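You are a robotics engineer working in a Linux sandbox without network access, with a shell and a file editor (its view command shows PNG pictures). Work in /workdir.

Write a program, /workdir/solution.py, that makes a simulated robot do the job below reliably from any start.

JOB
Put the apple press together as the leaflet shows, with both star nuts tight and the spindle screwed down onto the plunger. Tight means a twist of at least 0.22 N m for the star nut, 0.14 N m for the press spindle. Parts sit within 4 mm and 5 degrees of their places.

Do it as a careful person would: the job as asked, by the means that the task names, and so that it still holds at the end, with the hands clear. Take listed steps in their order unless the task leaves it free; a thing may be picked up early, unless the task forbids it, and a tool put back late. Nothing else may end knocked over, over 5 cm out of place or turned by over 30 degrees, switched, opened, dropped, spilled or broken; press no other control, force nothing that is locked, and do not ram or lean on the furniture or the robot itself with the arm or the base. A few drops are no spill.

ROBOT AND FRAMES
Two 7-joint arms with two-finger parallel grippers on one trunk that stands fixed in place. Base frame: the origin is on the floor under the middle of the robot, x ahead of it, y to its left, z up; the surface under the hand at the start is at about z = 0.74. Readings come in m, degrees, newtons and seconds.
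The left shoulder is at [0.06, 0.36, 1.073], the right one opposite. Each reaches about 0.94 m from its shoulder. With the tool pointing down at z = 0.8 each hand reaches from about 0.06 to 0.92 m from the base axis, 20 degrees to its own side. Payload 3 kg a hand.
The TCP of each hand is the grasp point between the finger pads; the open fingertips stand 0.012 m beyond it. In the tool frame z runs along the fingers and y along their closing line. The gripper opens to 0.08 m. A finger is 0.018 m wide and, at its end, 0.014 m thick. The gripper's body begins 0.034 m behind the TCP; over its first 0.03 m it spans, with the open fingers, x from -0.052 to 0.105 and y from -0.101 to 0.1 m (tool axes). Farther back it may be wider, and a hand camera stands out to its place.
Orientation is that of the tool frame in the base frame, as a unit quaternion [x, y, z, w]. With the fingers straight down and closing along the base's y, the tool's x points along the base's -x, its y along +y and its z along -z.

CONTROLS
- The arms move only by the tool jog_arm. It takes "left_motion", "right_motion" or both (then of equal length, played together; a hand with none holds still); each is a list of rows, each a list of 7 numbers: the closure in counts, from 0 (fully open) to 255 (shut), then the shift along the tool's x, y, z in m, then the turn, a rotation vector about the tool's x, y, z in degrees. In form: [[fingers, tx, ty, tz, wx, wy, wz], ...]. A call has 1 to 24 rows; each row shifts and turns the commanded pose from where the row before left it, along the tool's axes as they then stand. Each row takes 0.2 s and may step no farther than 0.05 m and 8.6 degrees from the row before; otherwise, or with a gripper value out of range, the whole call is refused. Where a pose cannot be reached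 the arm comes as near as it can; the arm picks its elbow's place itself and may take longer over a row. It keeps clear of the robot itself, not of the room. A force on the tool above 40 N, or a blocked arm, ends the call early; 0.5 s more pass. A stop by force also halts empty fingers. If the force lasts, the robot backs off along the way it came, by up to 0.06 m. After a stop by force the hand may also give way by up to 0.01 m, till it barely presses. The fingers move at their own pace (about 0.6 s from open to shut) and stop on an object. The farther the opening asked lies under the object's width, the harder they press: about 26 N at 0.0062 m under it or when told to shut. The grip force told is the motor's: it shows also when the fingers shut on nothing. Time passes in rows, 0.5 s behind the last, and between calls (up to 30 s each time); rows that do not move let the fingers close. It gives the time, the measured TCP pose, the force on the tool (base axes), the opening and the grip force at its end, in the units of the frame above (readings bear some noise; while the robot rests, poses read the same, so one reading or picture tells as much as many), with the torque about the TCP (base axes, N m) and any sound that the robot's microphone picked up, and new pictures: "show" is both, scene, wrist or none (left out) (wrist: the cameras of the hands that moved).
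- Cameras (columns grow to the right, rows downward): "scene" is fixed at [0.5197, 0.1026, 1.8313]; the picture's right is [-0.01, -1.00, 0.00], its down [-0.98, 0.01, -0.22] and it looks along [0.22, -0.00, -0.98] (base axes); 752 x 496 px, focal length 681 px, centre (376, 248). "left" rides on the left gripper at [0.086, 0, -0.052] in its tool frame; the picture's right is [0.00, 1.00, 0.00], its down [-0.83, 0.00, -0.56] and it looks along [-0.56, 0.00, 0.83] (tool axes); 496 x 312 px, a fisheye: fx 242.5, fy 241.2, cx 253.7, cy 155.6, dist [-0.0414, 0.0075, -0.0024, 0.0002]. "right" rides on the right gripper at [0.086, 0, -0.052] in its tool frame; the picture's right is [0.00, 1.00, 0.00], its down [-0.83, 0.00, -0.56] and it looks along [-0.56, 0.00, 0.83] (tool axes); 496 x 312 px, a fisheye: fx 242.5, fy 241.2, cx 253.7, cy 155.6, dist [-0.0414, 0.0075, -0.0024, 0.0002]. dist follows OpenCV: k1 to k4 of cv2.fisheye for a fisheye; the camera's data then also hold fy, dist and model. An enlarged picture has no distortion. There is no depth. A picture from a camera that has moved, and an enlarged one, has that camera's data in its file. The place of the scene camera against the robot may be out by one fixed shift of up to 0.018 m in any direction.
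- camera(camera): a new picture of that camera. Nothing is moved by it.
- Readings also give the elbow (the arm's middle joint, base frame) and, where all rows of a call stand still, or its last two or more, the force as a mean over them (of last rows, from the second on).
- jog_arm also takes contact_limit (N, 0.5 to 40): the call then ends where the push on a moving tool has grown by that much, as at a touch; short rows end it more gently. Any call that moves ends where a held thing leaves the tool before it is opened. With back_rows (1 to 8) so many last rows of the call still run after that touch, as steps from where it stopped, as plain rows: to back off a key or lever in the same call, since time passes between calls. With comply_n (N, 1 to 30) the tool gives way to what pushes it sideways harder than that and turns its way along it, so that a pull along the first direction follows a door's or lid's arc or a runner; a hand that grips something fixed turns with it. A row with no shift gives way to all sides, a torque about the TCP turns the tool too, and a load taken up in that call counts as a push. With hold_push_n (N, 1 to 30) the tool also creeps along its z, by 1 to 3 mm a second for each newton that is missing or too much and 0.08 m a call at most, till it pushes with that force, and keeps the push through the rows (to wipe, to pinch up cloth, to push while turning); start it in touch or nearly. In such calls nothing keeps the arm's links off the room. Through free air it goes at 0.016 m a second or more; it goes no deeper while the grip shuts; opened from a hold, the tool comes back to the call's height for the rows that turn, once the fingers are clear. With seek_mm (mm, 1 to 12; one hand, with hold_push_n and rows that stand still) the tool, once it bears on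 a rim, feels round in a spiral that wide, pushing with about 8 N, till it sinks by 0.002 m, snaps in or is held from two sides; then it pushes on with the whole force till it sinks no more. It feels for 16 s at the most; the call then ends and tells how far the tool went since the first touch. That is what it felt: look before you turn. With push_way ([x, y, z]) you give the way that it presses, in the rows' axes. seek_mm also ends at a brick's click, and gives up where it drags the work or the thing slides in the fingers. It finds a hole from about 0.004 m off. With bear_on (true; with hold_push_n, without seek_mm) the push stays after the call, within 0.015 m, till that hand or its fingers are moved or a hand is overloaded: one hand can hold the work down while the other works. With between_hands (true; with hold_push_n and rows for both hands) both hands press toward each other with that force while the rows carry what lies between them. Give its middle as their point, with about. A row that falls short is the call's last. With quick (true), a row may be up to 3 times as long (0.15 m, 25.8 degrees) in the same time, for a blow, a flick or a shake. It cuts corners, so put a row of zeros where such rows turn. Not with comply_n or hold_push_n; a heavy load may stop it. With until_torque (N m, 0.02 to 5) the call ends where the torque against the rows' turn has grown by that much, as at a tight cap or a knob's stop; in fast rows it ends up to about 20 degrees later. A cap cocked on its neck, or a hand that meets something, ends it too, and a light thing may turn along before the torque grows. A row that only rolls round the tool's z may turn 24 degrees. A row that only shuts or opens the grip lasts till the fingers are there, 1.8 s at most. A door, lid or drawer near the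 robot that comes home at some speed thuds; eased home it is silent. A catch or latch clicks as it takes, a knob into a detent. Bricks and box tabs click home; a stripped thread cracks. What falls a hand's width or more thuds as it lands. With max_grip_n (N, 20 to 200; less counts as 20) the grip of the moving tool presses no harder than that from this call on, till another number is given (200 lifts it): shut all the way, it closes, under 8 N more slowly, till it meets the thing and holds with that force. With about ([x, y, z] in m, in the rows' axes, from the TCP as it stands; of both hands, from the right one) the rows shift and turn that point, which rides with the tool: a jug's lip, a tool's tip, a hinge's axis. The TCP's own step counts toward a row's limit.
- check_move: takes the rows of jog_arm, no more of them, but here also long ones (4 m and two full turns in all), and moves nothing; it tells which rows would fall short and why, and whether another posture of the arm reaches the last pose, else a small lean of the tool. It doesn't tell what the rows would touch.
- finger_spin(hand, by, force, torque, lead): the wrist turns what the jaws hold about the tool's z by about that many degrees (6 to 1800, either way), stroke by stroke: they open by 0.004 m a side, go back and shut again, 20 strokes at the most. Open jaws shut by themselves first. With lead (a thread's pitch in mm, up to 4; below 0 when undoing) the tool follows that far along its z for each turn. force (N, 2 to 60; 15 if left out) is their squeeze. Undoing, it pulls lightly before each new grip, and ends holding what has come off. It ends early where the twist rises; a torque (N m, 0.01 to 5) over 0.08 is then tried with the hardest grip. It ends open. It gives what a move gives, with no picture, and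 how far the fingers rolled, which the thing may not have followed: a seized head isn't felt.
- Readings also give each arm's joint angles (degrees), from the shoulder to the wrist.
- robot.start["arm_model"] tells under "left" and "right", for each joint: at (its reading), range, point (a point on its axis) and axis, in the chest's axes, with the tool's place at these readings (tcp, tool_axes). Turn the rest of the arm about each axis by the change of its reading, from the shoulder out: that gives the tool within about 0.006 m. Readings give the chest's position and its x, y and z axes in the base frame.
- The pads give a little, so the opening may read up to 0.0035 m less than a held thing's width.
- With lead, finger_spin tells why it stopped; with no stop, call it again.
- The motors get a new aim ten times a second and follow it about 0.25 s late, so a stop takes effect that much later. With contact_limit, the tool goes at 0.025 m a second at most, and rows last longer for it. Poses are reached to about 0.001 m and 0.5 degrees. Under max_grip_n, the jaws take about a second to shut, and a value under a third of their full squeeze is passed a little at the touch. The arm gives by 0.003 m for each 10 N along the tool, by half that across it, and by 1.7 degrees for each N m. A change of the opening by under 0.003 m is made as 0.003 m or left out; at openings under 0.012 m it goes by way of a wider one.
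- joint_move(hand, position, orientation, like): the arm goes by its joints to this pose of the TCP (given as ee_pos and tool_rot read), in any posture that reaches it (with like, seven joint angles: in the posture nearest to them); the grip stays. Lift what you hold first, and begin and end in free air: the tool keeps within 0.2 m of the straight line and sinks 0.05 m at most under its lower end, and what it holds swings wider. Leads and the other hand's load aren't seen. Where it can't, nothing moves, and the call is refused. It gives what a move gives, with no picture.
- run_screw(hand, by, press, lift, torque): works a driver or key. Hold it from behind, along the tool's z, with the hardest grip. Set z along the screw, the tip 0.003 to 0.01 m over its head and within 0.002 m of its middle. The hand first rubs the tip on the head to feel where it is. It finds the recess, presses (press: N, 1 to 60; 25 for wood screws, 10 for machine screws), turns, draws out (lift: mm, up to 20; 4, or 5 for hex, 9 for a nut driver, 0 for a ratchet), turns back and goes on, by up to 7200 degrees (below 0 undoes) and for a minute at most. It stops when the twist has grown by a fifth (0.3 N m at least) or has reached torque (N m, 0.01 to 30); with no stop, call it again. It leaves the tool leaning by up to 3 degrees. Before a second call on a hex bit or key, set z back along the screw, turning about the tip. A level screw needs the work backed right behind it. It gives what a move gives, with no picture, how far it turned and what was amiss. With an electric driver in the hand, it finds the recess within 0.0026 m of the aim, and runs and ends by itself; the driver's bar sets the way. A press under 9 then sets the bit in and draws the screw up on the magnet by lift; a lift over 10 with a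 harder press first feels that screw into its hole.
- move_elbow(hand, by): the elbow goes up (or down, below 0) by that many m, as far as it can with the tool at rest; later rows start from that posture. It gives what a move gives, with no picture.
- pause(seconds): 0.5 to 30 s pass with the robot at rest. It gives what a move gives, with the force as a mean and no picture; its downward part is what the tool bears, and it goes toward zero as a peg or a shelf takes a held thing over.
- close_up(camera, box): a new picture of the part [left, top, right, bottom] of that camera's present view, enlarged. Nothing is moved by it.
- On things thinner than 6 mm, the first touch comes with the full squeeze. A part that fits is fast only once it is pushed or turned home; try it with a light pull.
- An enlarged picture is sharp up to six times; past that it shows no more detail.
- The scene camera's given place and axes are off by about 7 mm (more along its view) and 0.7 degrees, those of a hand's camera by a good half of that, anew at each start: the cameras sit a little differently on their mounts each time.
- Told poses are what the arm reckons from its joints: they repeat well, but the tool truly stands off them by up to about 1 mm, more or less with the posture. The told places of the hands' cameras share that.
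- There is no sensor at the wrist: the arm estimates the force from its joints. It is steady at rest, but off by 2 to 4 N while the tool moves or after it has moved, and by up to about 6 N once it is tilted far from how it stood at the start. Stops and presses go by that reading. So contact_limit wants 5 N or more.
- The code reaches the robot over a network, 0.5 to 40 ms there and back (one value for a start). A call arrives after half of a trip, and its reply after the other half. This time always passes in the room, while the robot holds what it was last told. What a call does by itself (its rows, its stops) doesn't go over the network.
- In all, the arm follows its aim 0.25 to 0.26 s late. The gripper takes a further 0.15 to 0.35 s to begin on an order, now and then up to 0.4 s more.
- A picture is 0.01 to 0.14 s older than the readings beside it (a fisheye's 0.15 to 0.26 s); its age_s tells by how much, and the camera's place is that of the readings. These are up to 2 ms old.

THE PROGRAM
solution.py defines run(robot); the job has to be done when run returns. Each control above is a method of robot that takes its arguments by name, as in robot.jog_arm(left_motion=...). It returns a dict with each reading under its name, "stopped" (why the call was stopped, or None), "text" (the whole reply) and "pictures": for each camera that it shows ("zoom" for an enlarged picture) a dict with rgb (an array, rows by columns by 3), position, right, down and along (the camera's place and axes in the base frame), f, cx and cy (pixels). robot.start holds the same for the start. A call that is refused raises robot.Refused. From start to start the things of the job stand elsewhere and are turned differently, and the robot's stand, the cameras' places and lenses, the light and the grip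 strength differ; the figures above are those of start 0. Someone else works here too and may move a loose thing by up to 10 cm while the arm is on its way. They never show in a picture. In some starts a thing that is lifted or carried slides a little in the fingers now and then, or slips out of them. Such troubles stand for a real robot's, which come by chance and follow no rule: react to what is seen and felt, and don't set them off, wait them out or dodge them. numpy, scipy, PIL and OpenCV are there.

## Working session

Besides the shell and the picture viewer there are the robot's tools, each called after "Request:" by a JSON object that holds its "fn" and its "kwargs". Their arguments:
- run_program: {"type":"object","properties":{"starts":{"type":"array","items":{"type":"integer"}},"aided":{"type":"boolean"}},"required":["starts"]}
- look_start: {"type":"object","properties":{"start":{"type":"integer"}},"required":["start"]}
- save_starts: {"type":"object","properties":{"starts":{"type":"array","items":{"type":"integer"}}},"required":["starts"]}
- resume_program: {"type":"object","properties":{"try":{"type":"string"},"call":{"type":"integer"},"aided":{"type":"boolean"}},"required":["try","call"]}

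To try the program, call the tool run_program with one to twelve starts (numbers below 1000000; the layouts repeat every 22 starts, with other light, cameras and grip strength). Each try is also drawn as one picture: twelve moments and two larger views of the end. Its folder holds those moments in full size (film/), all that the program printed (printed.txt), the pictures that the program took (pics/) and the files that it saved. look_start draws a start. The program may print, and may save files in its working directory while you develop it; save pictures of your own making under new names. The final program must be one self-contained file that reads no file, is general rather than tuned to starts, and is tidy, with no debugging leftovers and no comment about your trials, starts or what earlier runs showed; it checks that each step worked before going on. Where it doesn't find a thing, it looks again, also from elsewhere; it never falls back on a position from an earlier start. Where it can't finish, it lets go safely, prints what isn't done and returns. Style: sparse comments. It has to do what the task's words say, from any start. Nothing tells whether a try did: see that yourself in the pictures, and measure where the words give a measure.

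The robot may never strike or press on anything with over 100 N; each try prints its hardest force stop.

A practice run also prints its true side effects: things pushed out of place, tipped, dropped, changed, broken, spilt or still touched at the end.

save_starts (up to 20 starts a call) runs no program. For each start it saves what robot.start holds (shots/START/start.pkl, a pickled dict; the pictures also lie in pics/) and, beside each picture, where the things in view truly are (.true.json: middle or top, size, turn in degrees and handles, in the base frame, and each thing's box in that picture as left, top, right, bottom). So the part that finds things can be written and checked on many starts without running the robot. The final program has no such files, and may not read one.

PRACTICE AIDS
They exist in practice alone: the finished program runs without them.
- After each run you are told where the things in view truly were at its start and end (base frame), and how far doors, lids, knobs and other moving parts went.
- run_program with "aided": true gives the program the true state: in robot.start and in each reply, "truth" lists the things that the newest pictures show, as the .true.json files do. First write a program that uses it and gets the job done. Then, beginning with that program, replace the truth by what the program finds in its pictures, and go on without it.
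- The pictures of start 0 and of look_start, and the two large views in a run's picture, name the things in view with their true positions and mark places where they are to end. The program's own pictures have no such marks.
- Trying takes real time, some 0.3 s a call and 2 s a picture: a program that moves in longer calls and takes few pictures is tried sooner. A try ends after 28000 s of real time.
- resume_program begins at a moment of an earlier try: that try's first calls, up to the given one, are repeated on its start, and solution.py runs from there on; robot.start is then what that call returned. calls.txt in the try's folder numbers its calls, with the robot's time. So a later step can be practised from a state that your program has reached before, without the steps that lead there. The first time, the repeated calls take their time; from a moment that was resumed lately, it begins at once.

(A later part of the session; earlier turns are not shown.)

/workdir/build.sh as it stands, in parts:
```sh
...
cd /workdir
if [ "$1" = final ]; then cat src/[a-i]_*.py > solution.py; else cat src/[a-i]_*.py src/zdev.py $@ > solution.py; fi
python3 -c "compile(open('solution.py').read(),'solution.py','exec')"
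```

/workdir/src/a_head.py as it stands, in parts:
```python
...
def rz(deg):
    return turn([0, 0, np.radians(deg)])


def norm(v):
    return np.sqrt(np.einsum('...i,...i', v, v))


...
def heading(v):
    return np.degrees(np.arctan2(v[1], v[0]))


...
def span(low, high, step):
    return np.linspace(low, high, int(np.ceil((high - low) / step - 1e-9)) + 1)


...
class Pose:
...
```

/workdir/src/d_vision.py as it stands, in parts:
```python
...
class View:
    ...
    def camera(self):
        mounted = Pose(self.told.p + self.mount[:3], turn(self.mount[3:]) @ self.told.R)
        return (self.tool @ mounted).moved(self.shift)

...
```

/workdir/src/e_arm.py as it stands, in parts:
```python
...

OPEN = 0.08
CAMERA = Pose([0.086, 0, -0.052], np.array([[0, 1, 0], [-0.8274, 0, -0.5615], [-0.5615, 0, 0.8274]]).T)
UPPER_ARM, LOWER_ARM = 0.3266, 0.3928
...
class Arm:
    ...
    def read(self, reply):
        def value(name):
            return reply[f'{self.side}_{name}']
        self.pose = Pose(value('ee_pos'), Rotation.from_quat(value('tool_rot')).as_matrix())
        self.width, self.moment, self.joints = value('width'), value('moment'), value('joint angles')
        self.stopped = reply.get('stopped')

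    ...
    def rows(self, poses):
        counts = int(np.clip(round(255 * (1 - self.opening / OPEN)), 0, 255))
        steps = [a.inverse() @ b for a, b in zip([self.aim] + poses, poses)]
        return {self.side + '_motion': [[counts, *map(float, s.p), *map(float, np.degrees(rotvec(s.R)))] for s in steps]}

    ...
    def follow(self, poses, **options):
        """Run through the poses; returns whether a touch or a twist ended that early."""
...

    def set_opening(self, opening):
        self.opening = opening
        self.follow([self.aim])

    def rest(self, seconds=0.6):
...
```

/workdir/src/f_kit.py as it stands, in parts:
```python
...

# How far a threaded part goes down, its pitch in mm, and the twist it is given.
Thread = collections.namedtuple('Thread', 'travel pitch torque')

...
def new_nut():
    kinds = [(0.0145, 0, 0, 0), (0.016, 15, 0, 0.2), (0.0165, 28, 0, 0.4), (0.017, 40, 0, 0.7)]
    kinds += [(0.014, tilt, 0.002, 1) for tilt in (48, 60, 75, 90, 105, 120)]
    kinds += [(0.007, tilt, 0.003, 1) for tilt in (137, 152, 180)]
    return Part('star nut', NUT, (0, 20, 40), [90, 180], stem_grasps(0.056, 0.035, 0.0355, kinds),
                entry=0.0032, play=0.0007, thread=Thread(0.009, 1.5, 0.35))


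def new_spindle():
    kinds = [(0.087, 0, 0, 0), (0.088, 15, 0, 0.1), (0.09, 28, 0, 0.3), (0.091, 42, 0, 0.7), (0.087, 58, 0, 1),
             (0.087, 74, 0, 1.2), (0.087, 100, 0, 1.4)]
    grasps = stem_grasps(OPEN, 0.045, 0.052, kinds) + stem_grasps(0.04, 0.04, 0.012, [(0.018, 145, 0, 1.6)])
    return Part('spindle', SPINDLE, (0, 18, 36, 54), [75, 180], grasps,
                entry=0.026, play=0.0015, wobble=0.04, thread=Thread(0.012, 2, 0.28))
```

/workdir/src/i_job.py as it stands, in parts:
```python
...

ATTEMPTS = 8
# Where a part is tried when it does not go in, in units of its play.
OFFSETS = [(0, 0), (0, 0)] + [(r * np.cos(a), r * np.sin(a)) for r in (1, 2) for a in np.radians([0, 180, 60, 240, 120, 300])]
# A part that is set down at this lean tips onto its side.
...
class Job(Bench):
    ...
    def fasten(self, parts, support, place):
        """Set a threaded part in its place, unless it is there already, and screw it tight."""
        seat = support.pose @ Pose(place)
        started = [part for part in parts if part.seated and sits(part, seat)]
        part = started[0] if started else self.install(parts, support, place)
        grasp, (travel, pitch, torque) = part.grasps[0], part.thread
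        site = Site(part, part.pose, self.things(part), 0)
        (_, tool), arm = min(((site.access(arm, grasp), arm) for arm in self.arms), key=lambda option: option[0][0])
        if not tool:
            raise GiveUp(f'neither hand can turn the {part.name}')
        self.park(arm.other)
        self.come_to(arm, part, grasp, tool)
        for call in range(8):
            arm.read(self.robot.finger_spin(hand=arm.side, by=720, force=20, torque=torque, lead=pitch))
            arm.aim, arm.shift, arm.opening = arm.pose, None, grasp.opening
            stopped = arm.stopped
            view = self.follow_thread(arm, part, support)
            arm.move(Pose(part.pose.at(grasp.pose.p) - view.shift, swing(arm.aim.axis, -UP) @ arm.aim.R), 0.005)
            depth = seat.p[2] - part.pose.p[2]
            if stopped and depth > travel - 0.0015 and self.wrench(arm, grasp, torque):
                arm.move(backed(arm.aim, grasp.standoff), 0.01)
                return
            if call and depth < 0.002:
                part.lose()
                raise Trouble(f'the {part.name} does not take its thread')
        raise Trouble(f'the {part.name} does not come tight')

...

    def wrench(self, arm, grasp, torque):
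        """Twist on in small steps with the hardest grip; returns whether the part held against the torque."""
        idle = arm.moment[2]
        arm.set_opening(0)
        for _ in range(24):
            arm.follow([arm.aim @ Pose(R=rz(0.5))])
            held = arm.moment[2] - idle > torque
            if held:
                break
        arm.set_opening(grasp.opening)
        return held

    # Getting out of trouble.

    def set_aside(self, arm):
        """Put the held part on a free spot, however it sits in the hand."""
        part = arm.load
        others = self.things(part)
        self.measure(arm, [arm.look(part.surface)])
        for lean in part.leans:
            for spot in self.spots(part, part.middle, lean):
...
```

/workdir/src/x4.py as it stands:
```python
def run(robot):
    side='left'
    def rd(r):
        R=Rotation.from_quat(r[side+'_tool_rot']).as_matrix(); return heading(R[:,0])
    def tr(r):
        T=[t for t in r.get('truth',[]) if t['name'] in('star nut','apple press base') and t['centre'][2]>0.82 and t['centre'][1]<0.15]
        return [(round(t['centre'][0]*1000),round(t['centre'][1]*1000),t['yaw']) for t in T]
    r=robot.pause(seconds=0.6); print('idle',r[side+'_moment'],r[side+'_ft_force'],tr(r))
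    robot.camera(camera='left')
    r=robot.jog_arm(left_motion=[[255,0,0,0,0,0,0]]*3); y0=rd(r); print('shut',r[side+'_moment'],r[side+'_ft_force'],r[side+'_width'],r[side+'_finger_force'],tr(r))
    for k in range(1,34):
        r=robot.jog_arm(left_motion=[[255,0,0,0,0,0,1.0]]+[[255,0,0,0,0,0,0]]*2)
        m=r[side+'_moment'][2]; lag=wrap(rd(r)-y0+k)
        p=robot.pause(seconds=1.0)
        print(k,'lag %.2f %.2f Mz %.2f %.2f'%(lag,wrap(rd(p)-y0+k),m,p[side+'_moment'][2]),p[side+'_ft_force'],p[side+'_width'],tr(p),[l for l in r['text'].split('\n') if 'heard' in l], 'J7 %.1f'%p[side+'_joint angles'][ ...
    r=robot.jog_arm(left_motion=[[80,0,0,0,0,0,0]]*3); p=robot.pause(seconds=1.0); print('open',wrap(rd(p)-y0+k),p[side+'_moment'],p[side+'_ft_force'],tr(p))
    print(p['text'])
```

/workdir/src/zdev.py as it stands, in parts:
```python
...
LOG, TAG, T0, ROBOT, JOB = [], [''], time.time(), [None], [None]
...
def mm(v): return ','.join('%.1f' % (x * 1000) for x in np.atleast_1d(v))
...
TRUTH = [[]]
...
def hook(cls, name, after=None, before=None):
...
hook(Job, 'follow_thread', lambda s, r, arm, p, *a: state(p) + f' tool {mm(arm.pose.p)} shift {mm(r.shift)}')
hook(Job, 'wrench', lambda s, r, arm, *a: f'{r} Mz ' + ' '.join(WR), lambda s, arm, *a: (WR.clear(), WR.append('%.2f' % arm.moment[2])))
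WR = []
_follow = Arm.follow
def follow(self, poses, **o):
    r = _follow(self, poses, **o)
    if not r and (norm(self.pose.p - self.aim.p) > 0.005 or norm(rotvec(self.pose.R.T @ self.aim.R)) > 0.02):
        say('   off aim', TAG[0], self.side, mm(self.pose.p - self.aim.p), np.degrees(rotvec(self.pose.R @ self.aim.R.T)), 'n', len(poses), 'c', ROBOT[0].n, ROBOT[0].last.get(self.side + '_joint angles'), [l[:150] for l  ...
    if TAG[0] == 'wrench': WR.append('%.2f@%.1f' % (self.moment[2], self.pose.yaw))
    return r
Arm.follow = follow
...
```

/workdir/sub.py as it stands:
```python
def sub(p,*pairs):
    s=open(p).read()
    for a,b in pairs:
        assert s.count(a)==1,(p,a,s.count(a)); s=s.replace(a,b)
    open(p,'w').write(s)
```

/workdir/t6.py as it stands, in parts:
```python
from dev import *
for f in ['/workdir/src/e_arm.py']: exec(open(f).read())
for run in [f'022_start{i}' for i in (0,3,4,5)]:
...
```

```bash
cd /workdir && head -22 runs/032_start11/printed.txt | cut -c1-200
```

```text
idle [0.02, -0.27, 0.09] [-2.1, -0.2, 0.0] [(770, 7, -49.0), (770, 110, -90.0)]
shut [0.08, -0.13, 0.11] [-3.0, 0.9, 1.2] 0.0356 33.0 [(770, 7, -49.0), (770, 110, -90.0)]
1 lag 0.11 0.11 Mz 0.21 0.16 [-1.2, 0.2, -0.2] 0.0356 [(770, 7, -50.0), (770, 110, -90.0)] [] J7 -48.9
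2 lag 0.37 0.21 Mz 0.26 0.17 [-3.3, 2.6, 2.4] 0.0356 [(770, 7, -51.0), (770, 110, -90.0)] [] J7 -49.8
3 lag 0.31 0.31 Mz 0.16 0.12 [-2.8, 1.9, 2.6] 0.0356 [(770, 7, -52.0), (770, 110, -90.0)] [] J7 -50.7
4 lag 0.33 0.26 Mz 0.19 0.15 [-3.3, 2.3, 3.2] 0.0356 [(770, 7, -53.0), (770, 110, -90.0)] [] J7 -51.7
5 lag 0.36 0.36 Mz 0.11 0.00 [-6.1, 4.5, 2.9] 0.0356 [(770, 7, -54.0), (770, 110, -90.0)] [] J7 -52.6
6 lag 0.31 0.22 Mz 0.16 0.08 [-3.8, 2.4, 3.0] 0.0356 [(770, 7, -55.0), (770, 110, -90.0)] [] J7 -53.6
7 lag 0.09 0.09 Mz 0.01 0.16 [5.3, -3.2, -0.8] 0.0356 [(770, 7, -56.0), (770, 110, -90.0)] [] J7 -54.7
8 lag 0.19 0.12 Mz 0.32 0.16 [1.1, -0.1, -0.5] 0.0356 [(769, 7, -57.0), (769, 110, -90.0)] [] J7 -55.6
9 lag 0.38 0.22 Mz 0.14 0.17 [-0.6, -0.4, 0.0] 0.0356 [(769, 7, -57.0), (769, 110, -90.0)] [] J7 -56.5
10 lag 0.41 0.33 Mz 0.21 0.28 [4.4, -3.5, 1.6] 0.0356 [(769, 7, -58.0), (769, 110, -90.0)] [] J7 -57.4
11 lag 0.36 0.19 Mz 0.30 0.01 [-7.5, 2.7, 4.6] 0.0356 [(769, 7, -59.0), (769, 110, -90.0)] [] J7 -58.5
12 lag 0.38 0.22 Mz 0.22 0.09 [0.0, -1.8, -0.9] 0.0356 [(769, 7, -60.0), (769, 110, -90.0)] [] J7 -59.3
13 lag 0.57 0.33 Mz 0.24 0.11 [-7.3, 1.8, 5.1] 0.0356 [(769, 7, -61.0), (769, 110, -90.0)] [] J7 -60.2
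14 lag 0.52 0.28 Mz 0.32 0.07 [0.0, -2.9, 1.4] 0.0356 [(769, 7, -61.0), (769, 110, -90.0)] [] J7 -61.3
15 lag 0.47 0.31 Mz 0.20 0.02 [-1.4, -3.4, 1.2] 0.0356 [(769, 7, -62.0), (769, 110, -90.0)] [] J7 -62.2
16 lag 0.50 0.17 Mz 0.20 0.09 [-13.1, 2.7, 3.6] 0.0356 [(769, 7, -63.0), (769, 110, -90.0)] [] J7 -63.2
17 lag 0.52 0.28 Mz 0.07 0.01 [-5.5, -4.1, 1.6] 0.0356 [(769, 7, -63.0), (769, 110, -90.0)] [] J7 -64.1
18 lag 0.47 0.14 Mz 0.44 0.25 [-7.2, -0.7, 1.4] 0.0356 [(769, 7, -64.0), (769, 110, -90.0)] [] J7 -65.2
19 lag 0.50 0.33 Mz 0.15 0.20 [3.3, -5.3, -0.8] 0.0356 [(769, 7, -64.0), (769, 110, -90.0)] [] J7 -65.9
20 lag 0.60 0.12 Mz 0.38 0.05 [-3.2, -4.7, -0.1] 0.0356 [(769, 7, -65.0), (769, 110, -90.0)] [] J7 -67.1
```

```bash
cd /workdir && python3 - <<'E'
from sub import sub
sub('src/x4.py',("    robot.camera(camera='left')\n","    robot.camera(camera='left')\n    robot.jog_arm(left_motion=[[80,0,0,0,0,0,-7.0]]*4+[[80,0,0,0,0,0,0]]*2)\n"),("range(1,34)","range(1,30)"),("    print(p['text'])\n",""))
E
cat src/a_head.py src/x4.py > solution.py
```

```text
(no output)
```

Request:
{"fn": "resume_program", "kwargs": {"try": "031_start11", "call": 596, "aided": true}}

```text
start 11: the program ran to its end; ended at 1174 s after 64 calls; force stops 0; side effects: none; picture: runs/033_start11/film.png
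truly, at the start (base frame, m): juice dish middle [0.66, 0.345, 0.755], turned -91.0 degrees; slatted cage middle [0.685, 0.524, 0.782], turned -64.0 degrees; press plunger middle [0.807, 0.384, 0.798], turned -89.0 degrees; spacer tube middle [0.802, -0.084, 0.851], turned -86.0 degrees; spacer tube middle [0.807, -0.149, 0.851], turned -86.0 degrees; cross beam middle [0.59, -0.186, 0.755], turned -103.0 degrees; star nut middle [0.679, -0.15, 0.751], turned -129.0 degrees; star nut middle [0.688, -0.237, 0.751], turned -68.0 degrees; press spindle middle [0.813, -0.234, 0.792], turned -86.0 degrees; peg block middle [0.808, -0.159, 0.78], turned -86.0 degrees; apple press base middle [0.77, 0.11, 0.832], turned -90.0 degrees
truly, at the end (base frame, m): juice dish middle [0.771, 0.11, 0.772], turned -147.0 degrees; slatted cage middle [0.77, 0.109, 0.803], turned 13.0 degrees; press plunger middle [0.769, 0.111, 0.824], turned -73.0 degrees; spacer tube middle [0.769, 0.213, 0.823], turned -29.0 degrees; spacer tube middle [0.77, 0.007, 0.823], turned -76.0 degrees; cross beam middle [0.771, 0.11, 0.905], turned -90.0 degrees; star nut middle [0.77, 0.213, 0.923], turned -130.0 degrees; star nut middle [0.77, 0.007, 0.923], turned -67.0 degrees; press spindle middle [0.813, -0.234, 0.792], turned -86.0 degrees; apple press base middle [0.77, 0.11, 0.832], turned -90.0 degrees; peg block middle [0.808, -0.159, 0.78], turned -86.0 degrees
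0, -90.0)] [] J7 -26.8
7 lag 0.23 0.23 Mz 0.21 0.16 [-2.4, 1.9, 0.7] 0.0356 [(770, 7, -56.0), (770, 110, -90.0)] [] J7 -27.7
8 lag 0.31 0.11 Mz 0.27 0.25 [5.9, -3.3, -0.7] 0.0356 [(770, 7, -57.0), (770, 110, -90.0)] [] J7 -28.7
9 lag 0.28 0.18 Mz 0.17 0.28 [5.7, -2.9, 0.1] 0.0356 [(770, 7, -57.0), (770, 110, -90.0)] [] J7 -29.5
10 lag 0.52 0.26 Mz 0.28 0.27 [3.6, -3.2, 0.4] 0.0356 [(770, 7, -58.0), (770, 110, -90.0)] [] J7 -30.5
11 lag 0.34 0.18 Mz 0.28 0.18 [-3.8, 0.1, 2.8] 0.0356 [(770, 7, -59.0), (770, 110, -90.0)] [] J7 -31.5
12 lag 0.41 0.26 Mz 0.21 0.10 [-3.1, 0.1, 2.7] 0.0356 [(770, 7, -60.0), (770, 110, -90.0)] [] J7 -32.4
13 lag 0.49 0.18 Mz 0.18 0.02 [-1.1, -0.7, 3.5] 0.0356 [(770, 7, -61.0), (770, 110, -90.0)] [] J7 -33.4
14 lag 0.51 0.25 Mz 0.24 -0.02 [-4.8, 1.0, 3.1] 0.0356 [(770, 7, -61.0), (770, 110, -90.0)] [] J7 -34.5
15 lag 0.58 0.33 Mz 0.17 0.07 [-3.4, 1.6, 3.6] 0.0356 [(770, 7, -62.0), (770, 110, -90.0)] [] J7 -35.3
16 lag 0.41 0.09 Mz 0.25 0.13 [-6.1, 1.1, 4.0] 0.0356 [(770, 7, -63.0), (770, 110, -90.0)] [] J7 -36.4
17 lag 0.52 0.32 Mz 0.26 0.16 [-4.3, -0.1, 2.6] 0.0354 [(770, 7, -63.0), (770, 110, -90.0)] [] J7 -37.2
18 lag 0.44 0.18 Mz 0.42 0.12 [0.9, -1.3, 0.8] 0.0354 [(770, 7, -64.0), (770, 110, -90.0)] [] J7 -38.3
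19 lag 0.51 0.36 Mz 0.36 0.03 [-0.8, -1.8, 0.4] 0.0354 [(770, 7, -65.0), (770, 110, -90.0)] [] J7 -39.1
20 lag 0.53 0.27 Mz 0.38 0.05 [-2.9, 0.3, 1.4] 0.0354 [(770, 7, -65.0), (770, 110, -90.0)] [] J7 -40.2
21 lag 0.61 0.29 Mz 0.21 0.30 [2.8, -1.9, -0.6] 0.0354 [(770, 7, -66.0), (770, 110, -90.0)] [] J7 -41.0
22 lag 0.56 0.21 Mz 0.31 0.21 [2.2, -2.3, -0.9] 0.0354 [(770, 7, -66.0), (770, 110, -90.0)] [] J7 -42.1
23 lag 0.64 0.32 Mz 0.29 0.20 [1.2, -1.3, -1.2] 0.0354 [(770, 7, -66.0), (770, 110, -90.0)] [] J7 -42.9
24 lag 0.49 0.08 Mz 0.27 0.19 [3.0, -2.8, -1.5] 0.0354 [(770, 7, -66.0), (770, 110, -90.0)] [] J7 -44.1
25 lag 0.51 0.19 Mz 0.38 0.07 [-3.1, 1.4, 2.1] 0.0354 [(770, 7, -66.0), (770, 110, -90.0)] [] J7 -45.0
26 lag 0.52 0.20 Mz 0.14 0.05 [5.3, 0.3, -0.6] 0.0351 [(770, 7, -67.0), (770, 110, -90.0)] [] J7 -46.0
27 lag 0.47 0.31 Mz 0.27 0.08 [-0.3, 3.9, 0.8] 0.0351 [(770, 7, -67.0), (770, 110, -90.0)] [] J7 -46.9
28 lag 0.41 0.16 Mz 0.19 -0.15 [2.7, 1.5, -2.0] 0.0351 [(770, 7, -67.0), (770, 110, -90.0)] [] J7 -47.9
29 lag 0.27 -0.15 Mz 0.22 -0.07 [-1.2, 2.8, 0.8] 0.0348 [(770, 7, -67.0), (770, 110, -90.0)] [] J7 -49.1
open -0.3068000070413177 [0.3, 0.07, 0.03] [-0.7, -2.1, -0.3] [(770, 7, -67.0), (770, 110, -90.0)]
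```

```bash
cd /workdir && cat runs/033_start11/printed.txt | cut -c1-200
```

```text
idle [0.02, -0.27, 0.09] [-2.1, -0.2, 0.0] [(770, 7, -49.0), (770, 110, -90.0)]
shut [-0.18, 0.09, 0.04] [2.7, -1.0, 0.0] 0.0356 32.7 [(770, 7, -49.0), (770, 110, -90.0)]
1 lag 0.13 0.13 Mz 0.09 0.12 [-1.5, 0.9, 1.4] 0.0356 [(770, 7, -50.0), (770, 110, -90.0)] [] J7 -22.1
2 lag 0.26 0.26 Mz 0.13 0.15 [2.4, -2.1, 0.7] 0.0356 [(770, 7, -51.0), (770, 110, -90.0)] [] J7 -22.9
3 lag 0.33 0.23 Mz 0.19 0.14 [3.0, -2.8, -0.5] 0.0356 [(770, 7, -52.0), (770, 110, -90.0)] [] J7 -23.8
4 lag 0.21 0.10 Mz 0.19 0.14 [-1.5, 2.2, 1.7] 0.0356 [(770, 7, -53.0), (770, 110, -90.0)] [] J7 -24.9
5 lag 0.18 0.18 Mz 0.24 0.19 [1.9, -0.7, -0.9] 0.0356 [(770, 7, -54.0), (770, 110, -90.0)] [] J7 -25.8
6 lag 0.26 0.16 Mz 0.28 0.19 [2.2, -0.5, 0.0] 0.0356 [(770, 7, -55.0), (770, 110, -90.0)] [] J7 -26.8
7 lag 0.23 0.23 Mz 0.21 0.16 [-2.4, 1.9, 0.7] 0.0356 [(770, 7, -56.0), (770, 110, -90.0)] [] J7 -27.7
8 lag 0.31 0.11 Mz 0.27 0.25 [5.9, -3.3, -0.7] 0.0356 [(770, 7, -57.0), (770, 110, -90.0)] [] J7 -28.7
9 lag 0.28 0.18 Mz 0.17 0.28 [5.7, -2.9, 0.1] 0.0356 [(770, 7, -57.0), (770, 110, -90.0)] [] J7 -29.5
10 lag 0.52 0.26 Mz 0.28 0.27 [3.6, -3.2, 0.4] 0.0356 [(770, 7, -58.0), (770, 110, -90.0)] [] J7 -30.5
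11 lag 0.34 0.18 Mz 0.28 0.18 [-3.8, 0.1, 2.8] 0.0356 [(770, 7, -59.0), (770, 110, -90.0)] [] J7 -31.5
12 lag 0.41 0.26 Mz 0.21 0.10 [-3.1, 0.1, 2.7] 0.0356 [(770, 7, -60.0), (770, 110, -90.0)] [] J7 -32.4
13 lag 0.49 0.18 Mz 0.18 0.02 [-1.1, -0.7, 3.5] 0.0356 [(770, 7, -61.0), (770, 110, -90.0)] [] J7 -33.4
14 lag 0.51 0.25 Mz 0.24 -0.02 [-4.8, 1.0, 3.1] 0.0356 [(770, 7, -61.0), (770, 110, -90.0)] [] J7 -34.5
15 lag 0.58 0.33 Mz 0.17 0.07 [-3.4, 1.6, 3.6] 0.0356 [(770, 7, -62.0), (770, 110, -90.0)] [] J7 -35.3
16 lag 0.41 0.09 Mz 0.25 0.13 [-6.1, 1.1, 4.0] 0.0356 [(770, 7, -63.0), (770, 110, -90.0)] [] J7 -36.4
17 lag 0.52 0.32 Mz 0.26 0.16 [-4.3, -0.1, 2.6] 0.0354 [(770, 7, -63.0), (770, 110, -90.0)] [] J7 -37.2
18 lag 0.44 0.18 Mz 0.42 0.12 [0.9, -1.3, 0.8] 0.0354 [(770, 7, -64.0), (770, 110, -90.0)] [] J7 -38.3
19 lag 0.51 0.36 Mz 0.36 0.03 [-0.8, -1.8, 0.4] 0.0354 [(770, 7, -65.0), (770, 110, -90.0)] [] J7 -39.1
20 lag 0.53 0.27 Mz 0.38 0.05 [-2.9, 0.3, 1.4] 0.0354 [(770, 7, -65.0), (770, 110, -90.0)] [] J7 -40.2
21 lag 0.61 0.29 Mz 0.21 0.30 [2.8, -1.9, -0.6] 0.0354 [(770, 7, -66.0), (770, 110, -90.0)] [] J7 -41.0
22 lag 0.56 0.21 Mz 0.31 0.21 [2.2, -2.3, -0.9] 0.0354 [(770, 7, -66.0), (770, 110, -90.0)] [] J7 -42.1
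23 lag 0.64 0.32 Mz 0.29 0.20 [1.2, -1.3, -1.2] 0.0354 [(770, 7, -66.0), (770, 110, -90.0)] [] J7 -42.9
24 lag 0.49 0.08 Mz 0.27 0.19 [3.0, -2.8, -1.5] 0.0354 [(770, 7, -66.0), (770, 110, -90.0)] [] J7 -44.1
25 lag 0.51 0.19 Mz 0.38 0.07 [-3.1, 1.4, 2.1] 0.0354 [(770, 7, -66.0), (770, 110, -90.0)] [] J7 -45.0
26 lag 0.52 0.20 Mz 0.14 0.05 [5.3, 0.3, -0.6] 0.0351 [(770, 7, -67.0), (770, 110, -90.0)] [] J7 -46.0
27 lag 0.47 0.31 Mz 0.27 0.08 [-0.3, 3.9, 0.8] 0.0351 [(770, 7, -67.0), (770, 110, -90.0)] [] J7 -46.9
28 lag 0.41 0.16 Mz 0.19 -0.15 [2.7, 1.5, -2.0] 0.0351 [(770, 7, -67.0), (770, 110, -90.0)] [] J7 -47.9
29 lag 0.27 -0.15 Mz 0.22 -0.07 [-1.2, 2.8, 0.8] 0.0348 [(770, 7, -67.0), (770, 110, -90.0)] [] J7 -49.1
open -0.3068000070413177 [0.3, 0.07, 0.03] [-0.7, -2.1, -0.3] [(770, 7, -67.0), (770, 110, -90.0)]
```

```bash
cd /workdir && cat > src/x4.py <<'E'
def run(robot):
    side='left'
    def rd(r):
        R=Rotation.from_quat(r[side+'_tool_rot']).as_matrix(); return heading(R[:,0])
    def tr(r):
        T=[t for t in r.get('truth',[]) if t['name'] in('star nut','apple press base') and t['centre'][2]>0.82 and t['centre'][1]<0.15]
        return [(round(t['centre'][0]*1000),round(t['centre'][1]*1000),t['yaw']) for t in T]
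    def rep(tag,r):
        print(tag,'yaw %.1f'%rd(r),'Mz',r[side+'_moment'][2],r[side+'_ft_force'],r[side+'_width'],tr(r),r['stopped'],[l for l in r['text'].split('\n') if 'heard' in l or 'rolled' in l],'t',r['time'])
    robot.camera(camera='left')
    rep('idle',robot.pause(seconds=0.6))
    for tq in (0.15,0.2,0.25,0.3,0.35,0.45,0.6,0.8,1.2):
        rep('spin %.2f'%tq,robot.finger_spin(hand='left',by=60,force=20,torque=tq,lead=1.5))
    rep('spin force 60',robot.finger_spin(hand='left',by=60,force=60,torque=1.5))
E
cat src/a_head.py src/x4.py > solution.py
```

```text
(no output)
```

Request:
{"fn": "resume_program", "kwargs": {"try": "031_start11", "call": 596, "aided": true}}

```text
start 11: the program ran to its end; ended at 1239 s after 12 calls; force stops 0; side effects: none; picture: runs/034_start11/film.png
truly, at the start (base frame, m): juice dish middle [0.66, 0.345, 0.755], turned -91.0 degrees; slatted cage middle [0.685, 0.524, 0.782], turned -64.0 degrees; press plunger middle [0.807, 0.384, 0.798], turned -89.0 degrees; spacer tube middle [0.802, -0.084, 0.851], turned -86.0 degrees; spacer tube middle [0.807, -0.149, 0.851], turned -86.0 degrees; cross beam middle [0.59, -0.186, 0.755], turned -103.0 degrees; star nut middle [0.679, -0.15, 0.751], turned -129.0 degrees; star nut middle [0.688, -0.237, 0.751], turned -68.0 degrees; press spindle middle [0.813, -0.234, 0.792], turned -86.0 degrees; peg block middle [0.808, -0.159, 0.78], turned -86.0 degrees; apple press base middle [0.77, 0.11, 0.832], turned -90.0 degrees
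truly, at the end (base frame, m): juice dish middle [0.77, 0.11, 0.772], turned -147.0 degrees; slatted cage middle [0.769, 0.109, 0.803], turned 12.0 degrees; press plunger middle [0.768, 0.111, 0.824], turned -74.0 degrees; spacer tube middle [0.769, 0.213, 0.823], turned -30.0 degrees; spacer tube middle [0.768, 0.007, 0.823], turned -76.0 degrees; cross beam middle [0.77, 0.109, 0.905], turned -90.0 degrees; star nut middle [0.77, 0.213, 0.923], turned -130.0 degrees; star nut middle [0.769, 0.007, 0.923], turned -82.0 degrees; press spindle middle [0.813, -0.234, 0.792], turned -86.0 degrees; apple press base middle [0.769, 0.11, 0.832], turned -90.0 degrees; peg block middle [0.808, -0.159, 0.78], turned -86.0 degrees
idle yaw 103.1 Mz 0.09 [-2.0, -0.4, 0.0] 0.0548 [(770, 7, -49.0), (770, 110, -90.0)] None [] t 1090.7
spin 0.15 yaw 95.7 Mz 0.11 [-0.9, 0.6, 2.1] 0.0548 [(770, 7, -57.0), (770, 110, -90.0)] the twist at the wrist rose to the torque asked for ['fingers rolled: 1.0'] t 1103.8
spin 0.20 yaw 92.9 Mz -0.05 [-0.1, -0.3, -0.2] 0.0548 [(770, 7, -61.0), (770, 110, -90.0)] the twist at the wrist rose to the torque asked for ['fingers rolled: 2.0'] t 1116.8
spin 0.25 yaw 91.6 Mz 0.06 [-0.2, -0.2, -0.1] 0.0543 [(770, 7, -67.0), (770, 110, -90.0)] the twist at the wrist rose to the torque asked for ['fingers rolled: 1.0'] t 1129.7
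spin 0.30 yaw 88.5 Mz 0.11 [-0.2, -2.1, 0.3] 0.0545 [(770, 7, -67.0), (770, 110, -90.0)] the twist at the wrist rose to the torque asked for ['fingers rolled: 1.0'] t 1142.4
spin 0.35 yaw 64.8 Mz 0.07 [-0.8, -2.0, 0.2] 0.0548 [(769, 7, -69.0), (769, 110, -90.0)] the twist at the wrist rose to the torque asked for ['fingers rolled: 22.0'] t 1156.9
spin 0.45 yaw 3.4 Mz 0.02 [-0.5, 1.1, -0.7] 0.0537 [(769, 7, -72.0), (769, 110, -90.0)] None ['fingers rolled: 60.0'] t 1174.2
spin 0.60 yaw 4.5 Mz -0.01 [-1.9, -0.7, 1.2] 0.0529 [(769, 7, -72.0), (769, 110, -90.0)] None ['fingers rolled: 60.0'] t 1190.4
spin 0.80 yaw 6.0 Mz 0.12 [-1.4, -2.0, -0.2] 0.0532 [(769, 7, -73.0), (769, 110, -90.0)] None ['fingers rolled: 60.0'] t 1207.2
spin 1.20 yaw 7.6 Mz -0.01 [0.0, -0.2, 0.3] 0.0543 [(769, 7, -73.0), (769, 110, -90.0)] None ['fingers rolled: 60.0'] t 1222.8
spin force 60 yaw 10.1 Mz 0.2 [-0.2, 0.1, -0.3] 0.0537 [(769, 7, -82.0), (769, 110, -90.0)] None ['fingers rolled: 60.0'] t 1238.8
```

```bash
cd /workdir && cat runs/034_start11/printed.txt | cut -c1-260 | head -5
```

```text
idle yaw 103.1 Mz 0.09 [-2.0, -0.4, 0.0] 0.0548 [(770, 7, -49.0), (770, 110, -90.0)] None [] t 1090.7
spin 0.15 yaw 95.7 Mz 0.11 [-0.9, 0.6, 2.1] 0.0548 [(770, 7, -57.0), (770, 110, -90.0)] the twist at the wrist rose to the torque asked for ['fingers rolled: 1.0'] t 1103.8
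spin 0.20 yaw 92.9 Mz -0.05 [-0.1, -0.3, -0.2] 0.0548 [(770, 7, -61.0), (770, 110, -90.0)] the twist at the wrist rose to the torque asked for ['fingers rolled: 2.0'] t 1116.8
spin 0.25 yaw 91.6 Mz 0.06 [-0.2, -0.2, -0.1] 0.0543 [(770, 7, -67.0), (770, 110, -90.0)] the twist at the wrist rose to the torque asked for ['fingers rolled: 1.0'] t 1129.7
spin 0.30 yaw 88.5 Mz 0.11 [-0.2, -2.1, 0.3] 0.0545 [(770, 7, -67.0), (770, 110, -90.0)] the twist at the wrist rose to the torque asked for ['fingers rolled: 1.0'] t 1142.4
```

```bash
cd /workdir && cat > src/x4.py <<'E'
def run(robot):
    side='left'
    def rd(r):
        R=Rotation.from_quat(r[side+'_tool_rot']).as_matrix(); return heading(R[:,0])
    def tr(r):
        T=[t for t in r.get('truth',[]) if t['name'] in('star nut','apple press base') and t['centre'][2]>0.82 and t['centre'][1]<0.15]
        return [(round(t['centre'][0]*1000),round(t['centre'][1]*1000),t['yaw']) for t in T]
    def rep(tag,r):
        print(tag,'yaw %.1f'%rd(r),'Mz',r[side+'_moment'][2],r[side+'_ft_force'],r[side+'_width'],r[side+'_finger_force'],tr(r),(r['stopped'] or '')[:30],[l for l in r['text'].split('\n') if 'heard' in l or 'rolled' in l])
    robot.camera(camera='left')
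    rep('idle',robot.pause(seconds=0.6))
    for k in range(4):
        rep('spin',robot.finger_spin(hand='left',by=30,force=60,torque=1.5))
    for rate in (4,8,16,24):
        robot.jog_arm(left_motion=[[80,0,0,0,0,0,-12.0]]*2+[[80,0,0,0,0,0,0]])
        rep('shut',robot.jog_arm(left_motion=[[255,0,0,0,0,0,0]]*3,max_grip_n=200))
        rep('roll %d'%rate,robot.jog_arm(left_motion=[[255,0,0,0,0,0,rate]]*int(round(24/rate))))
        robot.jog_arm(left_motion=[[80,0,0,0,0,0,0]]*3)
E
cat src/a_head.py src/x4.py > solution.py
```

```text
(no output)
```

Request:
{"fn": "resume_program", "kwargs": {"try": "031_start11", "call": 596, "aided": true}}

```text
start 11: the program ran to its end; ended at 1135 s after 22 calls; force stops 0; side effects: none; picture: runs/035_start11/film.png
truly, at the start (base frame, m): juice dish middle [0.66, 0.345, 0.755], turned -91.0 degrees; slatted cage middle [0.685, 0.524, 0.782], turned -64.0 degrees; press plunger middle [0.807, 0.384, 0.798], turned -89.0 degrees; spacer tube middle [0.802, -0.084, 0.851], turned -86.0 degrees; spacer tube middle [0.807, -0.149, 0.851], turned -86.0 degrees; cross beam middle [0.59, -0.186, 0.755], turned -103.0 degrees; star nut middle [0.679, -0.15, 0.751], turned -129.0 degrees; star nut middle [0.688, -0.237, 0.751], turned -68.0 degrees; press spindle middle [0.813, -0.234, 0.792], turned -86.0 degrees; peg block middle [0.808, -0.159, 0.78], turned -86.0 degrees; apple press base middle [0.77, 0.11, 0.832], turned -90.0 degrees
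truly, at the end (base frame, m): juice dish middle [0.77, 0.11, 0.772], turned -147.0 degrees; slatted cage middle [0.769, 0.109, 0.803], turned 12.0 degrees; press plunger middle [0.768, 0.111, 0.824], turned -74.0 degrees; spacer tube middle [0.769, 0.213, 0.823], turned -30.0 degrees; spacer tube middle [0.769, 0.007, 0.823], turned -76.0 degrees; cross beam middle [0.77, 0.109, 0.905], turned -90.0 degrees; star nut middle [0.769, 0.213, 0.923], turned -131.0 degrees; star nut middle [0.769, 0.007, 0.923], turned -82.0 degrees; press spindle middle [0.813, -0.234, 0.792], turned -86.0 degrees; apple press base middle [0.769, 0.11, 0.832], turned -90.0 degrees; peg block middle [0.808, -0.159, 0.78], turned -86.0 degrees
idle yaw 103.1 Mz 0.09 [-2.0, -0.4, 0.0] 0.0548 0.0 [(770, 7, -49.0), (770, 110, -90.0)]  []
spin yaw 73.0 Mz 0.07 [0.0, 1.5, 0.6] 0.0543 0.0 [(770, 7, -71.0), (770, 110, -90.0)]  ['fingers rolled: 30.0']
spin yaw 43.1 Mz 0.06 [-0.6, -1.3, -0.2] 0.0545 0.1 [(769, 7, -81.0), (769, 110, -90.0)]  ['fingers rolled: 30.0']
spin yaw 13.1 Mz 0.01 [-0.8, -1.1, -0.2] 0.0545 0.1 [(769, 7, -81.0), (769, 110, -90.0)]  ['fingers rolled: 30.0']
spin yaw -17.1 Mz 0.1 [-0.2, 0.1, 0.5] 0.0545 0.0 [(769, 7, -81.0), (769, 110, -90.0)]  ['fingers rolled: 30.0']
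shut yaw 7.2 Mz -0.14 [-2.1, 1.1, 1.3] 0.0354 33.3 [(769, 7, -81.0), (769, 110, -90.0)]  []
roll 4 yaw -16.1 Mz 0.62 [0.8, 2.7, 0.6] 0.0354 32.9 [(769, 7, -81.0), (769, 110, -90.0)]  []
shut yaw 7.3 Mz 0.16 [-7.4, 3.9, 1.7] 0.0354 33.4 [(769, 7, -81.0), (769, 110, -90.0)]  []
roll 8 yaw -15.7 Mz 0.76 [0.7, 0.4, 0.4] 0.0354 32.9 [(769, 7, -82.0), (769, 110, -90.0)]  []
shut yaw 7.1 Mz -0.22 [-2.2, -0.6, 0.5] 0.0354 33.4 [(769, 7, -82.0), (769, 110, -90.0)]  []
roll 16 yaw -24.1 Mz 0.5 [-1.4, 2.0, -0.7] 0.0356 32.6 [(769, 7, -82.0), (769, 110, -90.0)]  []
shut yaw -1.1 Mz 0.07 [-3.1, 5.3, 1.0] 0.0351 33.1 [(769, 7, -82.0), (769, 110, -90.0)]  []
roll 24 yaw -24.0 Mz 0.59 [-0.7, 2.0, 1.4] 0.0356 33.3 [(769, 7, -82.0), (769, 110, -90.0)]  []
```

```bash
cd /workdir && sed -n 708,716p runs/031_start11/calls.txt; cat > src/x4.py <<'E'
def run(robot):
    side='left'
    def rd(r):
        R=Rotation.from_quat(r[side+'_tool_rot']).as_matrix(); return heading(R[:,0])
    def tr(r):
        T=[t for t in r.get('truth',[]) if t['name'] in('press spindle','apple press base') and t['centre'][2]>0.82 and t['centre'][1]<0.15]
        return [(round(t['centre'][0]*1000),round(t['centre'][1]*1000),round(t['centre'][2]*1000),t['yaw']) for t in T]
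    def rep(tag,r):
        print(tag,'yaw %.1f'%rd(r),'Mz',r[side+'_moment'][2],r[side+'_ft_force'],r[side+'_width'],r[side+'_finger_force'],tr(r),(r['stopped'] or '')[:10],[l[-8:] for l in r['text'].split('\n') if 'heard' in l or 'rolled' in l])
    robot.camera(camera='left')
    rep('idle',robot.pause(seconds=0.6))
    for tq in (0.1,0.15,0.2,0.28):
        rep('spin %.2f'%tq,robot.finger_spin(hand='left',by=60,force=20,torque=tq,lead=2))
    for grip in (20,20,200,200):
        robot.jog_arm(left_motion=[[0,0,0,0,0,0,-12.0]]*2+[[0,0,0,0,0,0,0]])
        rep('shut',robot.jog_arm(left_motion=[[255,0,0,0,0,0,0]]*3,max_grip_n=grip))
        rep('roll %d'%grip,robot.jog_arm(left_motion=[[255,0,0,0,0,0,4]]*6))
        robot.jog_arm(left_motion=[[0,0,0,0,0,0,0]]*3)
E
cat src/a_head.py src/x4.py > solution.py
```

```text
708 1350.2 s close_up
709 1351.6 s jog_arm
710 1403.5 s finger_spin
711 1404.7 s pause
712 1404.7 s close_up
713 1406.1 s jog_arm
714 1418.7 s finger_spin
715 1419.8 s pause
716 1419.8 s close_up
```

Request:
{"fn": "resume_program", "kwargs": {"try": "031_start11", "call": 709, "aided": true}}

```text
start 11: the program ran to its end; ended at 1422 s after 22 calls; force stops 0; side effects: none; picture: runs/036_start11/film.png
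truly, at the start (base frame, m): juice dish middle [0.66, 0.345, 0.755], turned -91.0 degrees; slatted cage middle [0.685, 0.524, 0.782], turned -64.0 degrees; press plunger middle [0.807, 0.384, 0.798], turned -89.0 degrees; spacer tube middle [0.802, -0.084, 0.851], turned -86.0 degrees; spacer tube middle [0.807, -0.149, 0.851], turned -86.0 degrees; cross beam middle [0.59, -0.186, 0.755], turned -103.0 degrees; star nut middle [0.679, -0.15, 0.751], turned -129.0 degrees; star nut middle [0.688, -0.237, 0.751], turned -68.0 degrees; press spindle middle [0.813, -0.234, 0.792], turned -86.0 degrees; peg block middle [0.808, -0.159, 0.78], turned -86.0 degrees; apple press base middle [0.77, 0.11, 0.832], turned -90.0 degrees
truly, at the end (base frame, m): juice dish middle [0.769, 0.109, 0.772], turned -147.0 degrees; slatted cage middle [0.768, 0.108, 0.803], turned 12.0 degrees; press plunger middle [0.767, 0.11, 0.824], turned -74.0 degrees; spacer tube middle [0.769, 0.213, 0.823], turned -30.0 degrees; spacer tube middle [0.766, 0.007, 0.823], turned -77.0 degrees; cross beam middle [0.769, 0.109, 0.905], turned -91.0 degrees; star nut middle [0.769, 0.212, 0.923], turned -131.0 degrees; star nut middle [0.767, 0.006, 0.923], turned -69.0 degrees; press spindle middle [0.769, 0.109, 0.932], turned -55.0 degrees; apple press base middle [0.768, 0.109, 0.832], turned -91.0 degrees; peg block middle [0.808, -0.159, 0.78], turned -86.0 degrees; leaflet middle [1.0, 0.414, 0.873], turned -91.0 degrees
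idle yaw 116.5 Mz 0.08 [-0.9, -0.4, 0.1] 0.0799 0.0 [(769, 109, 934, -80.0), (768, 109, 832, -91.0)]  []
spin 0.10 yaw 56.5 Mz 0.1 [-1.4, -2.2, -0.4] 0.0653 0.2 [(769, 109, 934, -139.0), (768, 109, 832, -91.0)]  ['ed: 60.0']
spin 0.15 yaw -3.3 Mz 0.13 [-0.3, 0.1, 0.4] 0.0653 0.0 [(769, 109, 933, 161.0), (768, 109, 832, -91.0)]  ['ed: 60.0']
spin 0.20 yaw -2.7 Mz 0.16 [0.1, -0.6, -0.6] 0.0656 0.0 [(769, 109, 933, 101.0), (768, 109, 832, -91.0)]  ['ed: 60.0']
spin 0.28 yaw -1.6 Mz 0.23 [0.6, 0.4, 0.1] 0.0656 0.0 [(769, 109, 933, 41.0), (768, 109, 832, -91.0)]  ['ed: 60.0']
shut yaw 22.4 Mz 0.16 [-0.5, -2.5, -0.1] 0.0518 19.6 [(769, 109, 933, 41.0), (768, 109, 832, -91.0)]  []
roll 20 yaw -1.8 Mz 0.12 [0.0, 0.8, -0.3] 0.0518 19.5 [(769, 109, 932, 17.0), (768, 109, 832, -91.0)]  []
shut yaw 22.3 Mz 0.26 [-2.5, -1.2, -0.2] 0.0529 19.0 [(769, 109, 932, 17.0), (768, 109, 832, -91.0)]  []
roll 20 yaw -1.7 Mz 0.16 [1.0, -0.3, 1.1] 0.0529 19.3 [(769, 109, 932, -7.0), (768, 109, 832, -91.0)]  []
shut yaw 22.1 Mz 0.09 [3.5, -0.1, -0.9] 0.0529 33.0 [(769, 109, 932, -7.0), (768, 109, 832, -91.0)]  []
roll 200 yaw -1.9 Mz 0.05 [3.1, -3.0, -0.8] 0.0529 33.0 [(769, 109, 932, -32.0), (768, 109, 832, -91.0)]  []
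shut yaw 22.3 Mz 0.08 [3.5, -2.9, 0.6] 0.0527 33.0 [(769, 109, 932, -32.0), (768, 109, 832, -91.0)]  []
roll 200 yaw -1.6 Mz 0.09 [2.3, -1.6, 1.4] 0.0527 33.1 [(769, 109, 932, -55.0), (768, 109, 832, -91.0)]  []
```

Request:
{"fn": "resume_program", "kwargs": {"try": "031_start11", "call": 713, "aided": true}}

```text
start 11: the program ran to its end; ended at 1483 s after 22 calls; force stops 0; side effects: none; picture: runs/037_start11/film.png
truly, at the start (base frame, m): juice dish middle [0.66, 0.345, 0.755], turned -91.0 degrees; slatted cage middle [0.685, 0.524, 0.782], turned -64.0 degrees; press plunger middle [0.807, 0.384, 0.798], turned -89.0 degrees; spacer tube middle [0.802, -0.084, 0.851], turned -86.0 degrees; spacer tube middle [0.807, -0.149, 0.851], turned -86.0 degrees; cross beam middle [0.59, -0.186, 0.755], turned -103.0 degrees; star nut middle [0.679, -0.15, 0.751], turned -129.0 degrees; star nut middle [0.688, -0.237, 0.751], turned -68.0 degrees; press spindle middle [0.813, -0.234, 0.792], turned -86.0 degrees; peg block middle [0.808, -0.159, 0.78], turned -86.0 degrees; apple press base middle [0.77, 0.11, 0.832], turned -90.0 degrees
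truly, at the end (base frame, m): juice dish middle [0.769, 0.109, 0.772], turned -148.0 degrees; slatted cage middle [0.768, 0.108, 0.803], turned 12.0 degrees; press plunger middle [0.767, 0.11, 0.824], turned -74.0 degrees; spacer tube middle [0.769, 0.212, 0.823], turned -30.0 degrees; spacer tube middle [0.766, 0.006, 0.823], turned -77.0 degrees; cross beam middle [0.769, 0.109, 0.905], turned -91.0 degrees; star nut middle [0.77, 0.212, 0.923], turned -131.0 degrees; star nut middle [0.766, 0.006, 0.923], turned -69.0 degrees; press spindle middle [0.769, 0.109, 0.93], turned -82.0 degrees; apple press base middle [0.768, 0.109, 0.832], turned -91.0 degrees; peg block middle [0.808, -0.159, 0.78], turned -86.0 degrees; leaflet middle [1.0, 0.414, 0.873], turned -91.0 degrees
idle yaw 115.9 Mz 0.18 [-1.6, -0.5, -0.1] 0.0799 0.0 [(769, 109, 930, -79.0), (768, 109, 832, -91.0)]  []
spin 0.10 yaw 115.9 Mz 0.1 [0.0, 0.5, -0.6] 0.0653 0.2 [(769, 109, 930, -79.0), (768, 109, 832, -91.0)] the twist  ['led: 0.0']
spin 0.15 yaw 115.7 Mz 0.18 [-1.1, -0.3, -0.9] 0.0656 0.0 [(769, 109, 930, -77.0), (768, 109, 832, -91.0)] the twist  ['led: 0.0']
spin 0.20 yaw 114.2 Mz 0.12 [-1.6, 0.7, -0.8] 0.0656 0.0 [(769, 109, 930, -78.0), (768, 109, 832, -91.0)] the twist  ['led: 1.0']
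spin 0.28 yaw 105.6 Mz 0.08 [-1.1, 0.9, 0.4] 0.0656 0.1 [(769, 109, 930, -81.0), (768, 109, 832, -91.0)] the twist  ['led: 1.0']
shut yaw 129.8 Mz 0.1 [-0.6, -0.2, -0.5] 0.0529 19.3 [(769, 109, 930, -81.0), (768, 109, 832, -91.0)]  []
roll 20 yaw 107.2 Mz 0.74 [-2.0, -0.4, -0.3] 0.0524 21.4 [(769, 109, 930, -82.0), (768, 109, 832, -91.0)]  []
shut yaw 129.9 Mz -0.01 [-0.3, 0.3, -0.4] 0.0529 19.6 [(769, 109, 930, -82.0), (768, 109, 832, -91.0)]  []
roll 20 yaw 107.2 Mz 0.81 [-1.3, -1.6, 3.0] 0.0524 20.9 [(769, 109, 930, -82.0), (768, 109, 832, -91.0)]  []
shut yaw 129.7 Mz 0.03 [-1.9, -2.1, 0.0] 0.0529 33.1 [(769, 109, 930, -82.0), (768, 109, 832, -91.0)]  []
roll 200 yaw 108.0 Mz 1.48 [-1.8, -1.6, -0.3] 0.0521 30.3 [(769, 109, 930, -82.0), (768, 109, 832, -91.0)]  []
shut yaw 129.9 Mz 0.0 [0.0, 0.8, -1.7] 0.0529 33.0 [(769, 109, 930, -82.0), (768, 109, 832, -91.0)]  []
roll 200 yaw 108.2 Mz 1.44 [-2.7, -2.2, 0.4] 0.0521 33.1 [(769, 109, 930, -82.0), (768, 109, 832, -91.0)]  []
```

```bash
cd /workdir && python3 - <<'E'
from sub import sub
sub('src/e_arm.py',
("""    def set_opening(self, opening):
        self.opening = opening
        self.follow([self.aim])
""","""    def set_opening(self, opening, **options):
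        self.opening = opening
        self.follow([self.aim], **options)

    def twist(self, opening, squeeze):
        \"\"\"Grip afresh and turn clockwise in one go; returns the torque that then holds against the hand.\"\"\"
        stroke = [self.aim @ Pose(R=rz(angle)) for angle in span(-24, 0, 4)]
        self.follow(stroke[::-2])
        idle = self.moment[2]
        self.set_opening(0, max_grip_n=squeeze)
        self.read(self.robot.jog_arm(**self.rows(stroke[1:])))
        self.aim, torque = self.pose if self.stopped else stroke[-1], self.moment[2] - idle
        self.set_opening(opening, max_grip_n=FULL_GRIP)
        return torque
"""),
("OPEN = 0.08\n","OPEN, FULL_GRIP = 0.08, 200\n"))
sub('src/f_kit.py',
("""# How far a threaded part goes down, its pitch in mm, and the twist it is given.
Thread = collections.namedtuple('Thread', 'travel pitch torque')""","""# How far a threaded part goes down, its pitch in mm, and the squeeze under which the fingers slip once it is well tight.
Thread = collections.namedtuple('Thread', 'travel pitch squeeze')"""),
("Thread(0.009, 1.5, 0.35)","Thread(0.009, 1.5, FULL_GRIP)"),("Thread(0.012, 2, 0.28)","Thread(0.012, 2, 20)"))
s=open('src/i_job.py').read()
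a=s.index("    def wrench(self"); b=s.index("    # Getting out of trouble.")
s=s[:a]+'''    def wrench(self, arm, grasp, squeeze):
        """Twist on till the fingers slip on the knob; returns whether it twice held against a firm twist."""
        firm = 0
        for _ in range(4):
            firm += arm.twist(grasp.opening, squeeze) > FIRM
            if firm == 2:
                return True
        return False

'''+s[b:]
open('src/i_job.py','w').write(s)
sub('src/i_job.py',("(travel, pitch, torque)","(travel, pitch, squeeze)"),("torque=torque, lead","torque=FIRM, lead"),("self.wrench(arm, grasp, torque)","self.wrench(arm, grasp, squeeze)"),
("ATTEMPTS = 8\n","ATTEMPTS = 8\nFIRM = 0.3  # N m, with a margin over the twist that counts as tight\n"))
sub('src/zdev.py',("hook(Job, 'wrench', lambda s, r, arm, *a: f'{r} Mz ' + ' '.join(WR), lambda s, arm, *a: (WR.clear(), WR.append('%.2f' % arm.moment[2])))\nWR = []\n",
"hook(Job, 'wrench', lambda s, r, *a: r)\nhook(Arm, 'twist', lambda s, r, *a: '%.2f ' % r + str([(t['name'][-4:], mm(t['centre'][:2]), t['yaw']) for t in TRUTH[0] if t['name'] == 'apple press base' or norm(np.array(t['centre'][:2]) - s.pose.p[:2]) < 0.01 and t['centre'][2] > 0.91]))\n"),
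("    if TAG[0] == 'wrench': WR.append('%.2f@%.1f' % (self.moment[2], self.pose.yaw))\n",""))
E
./build.sh
```

```text
(no output)
```

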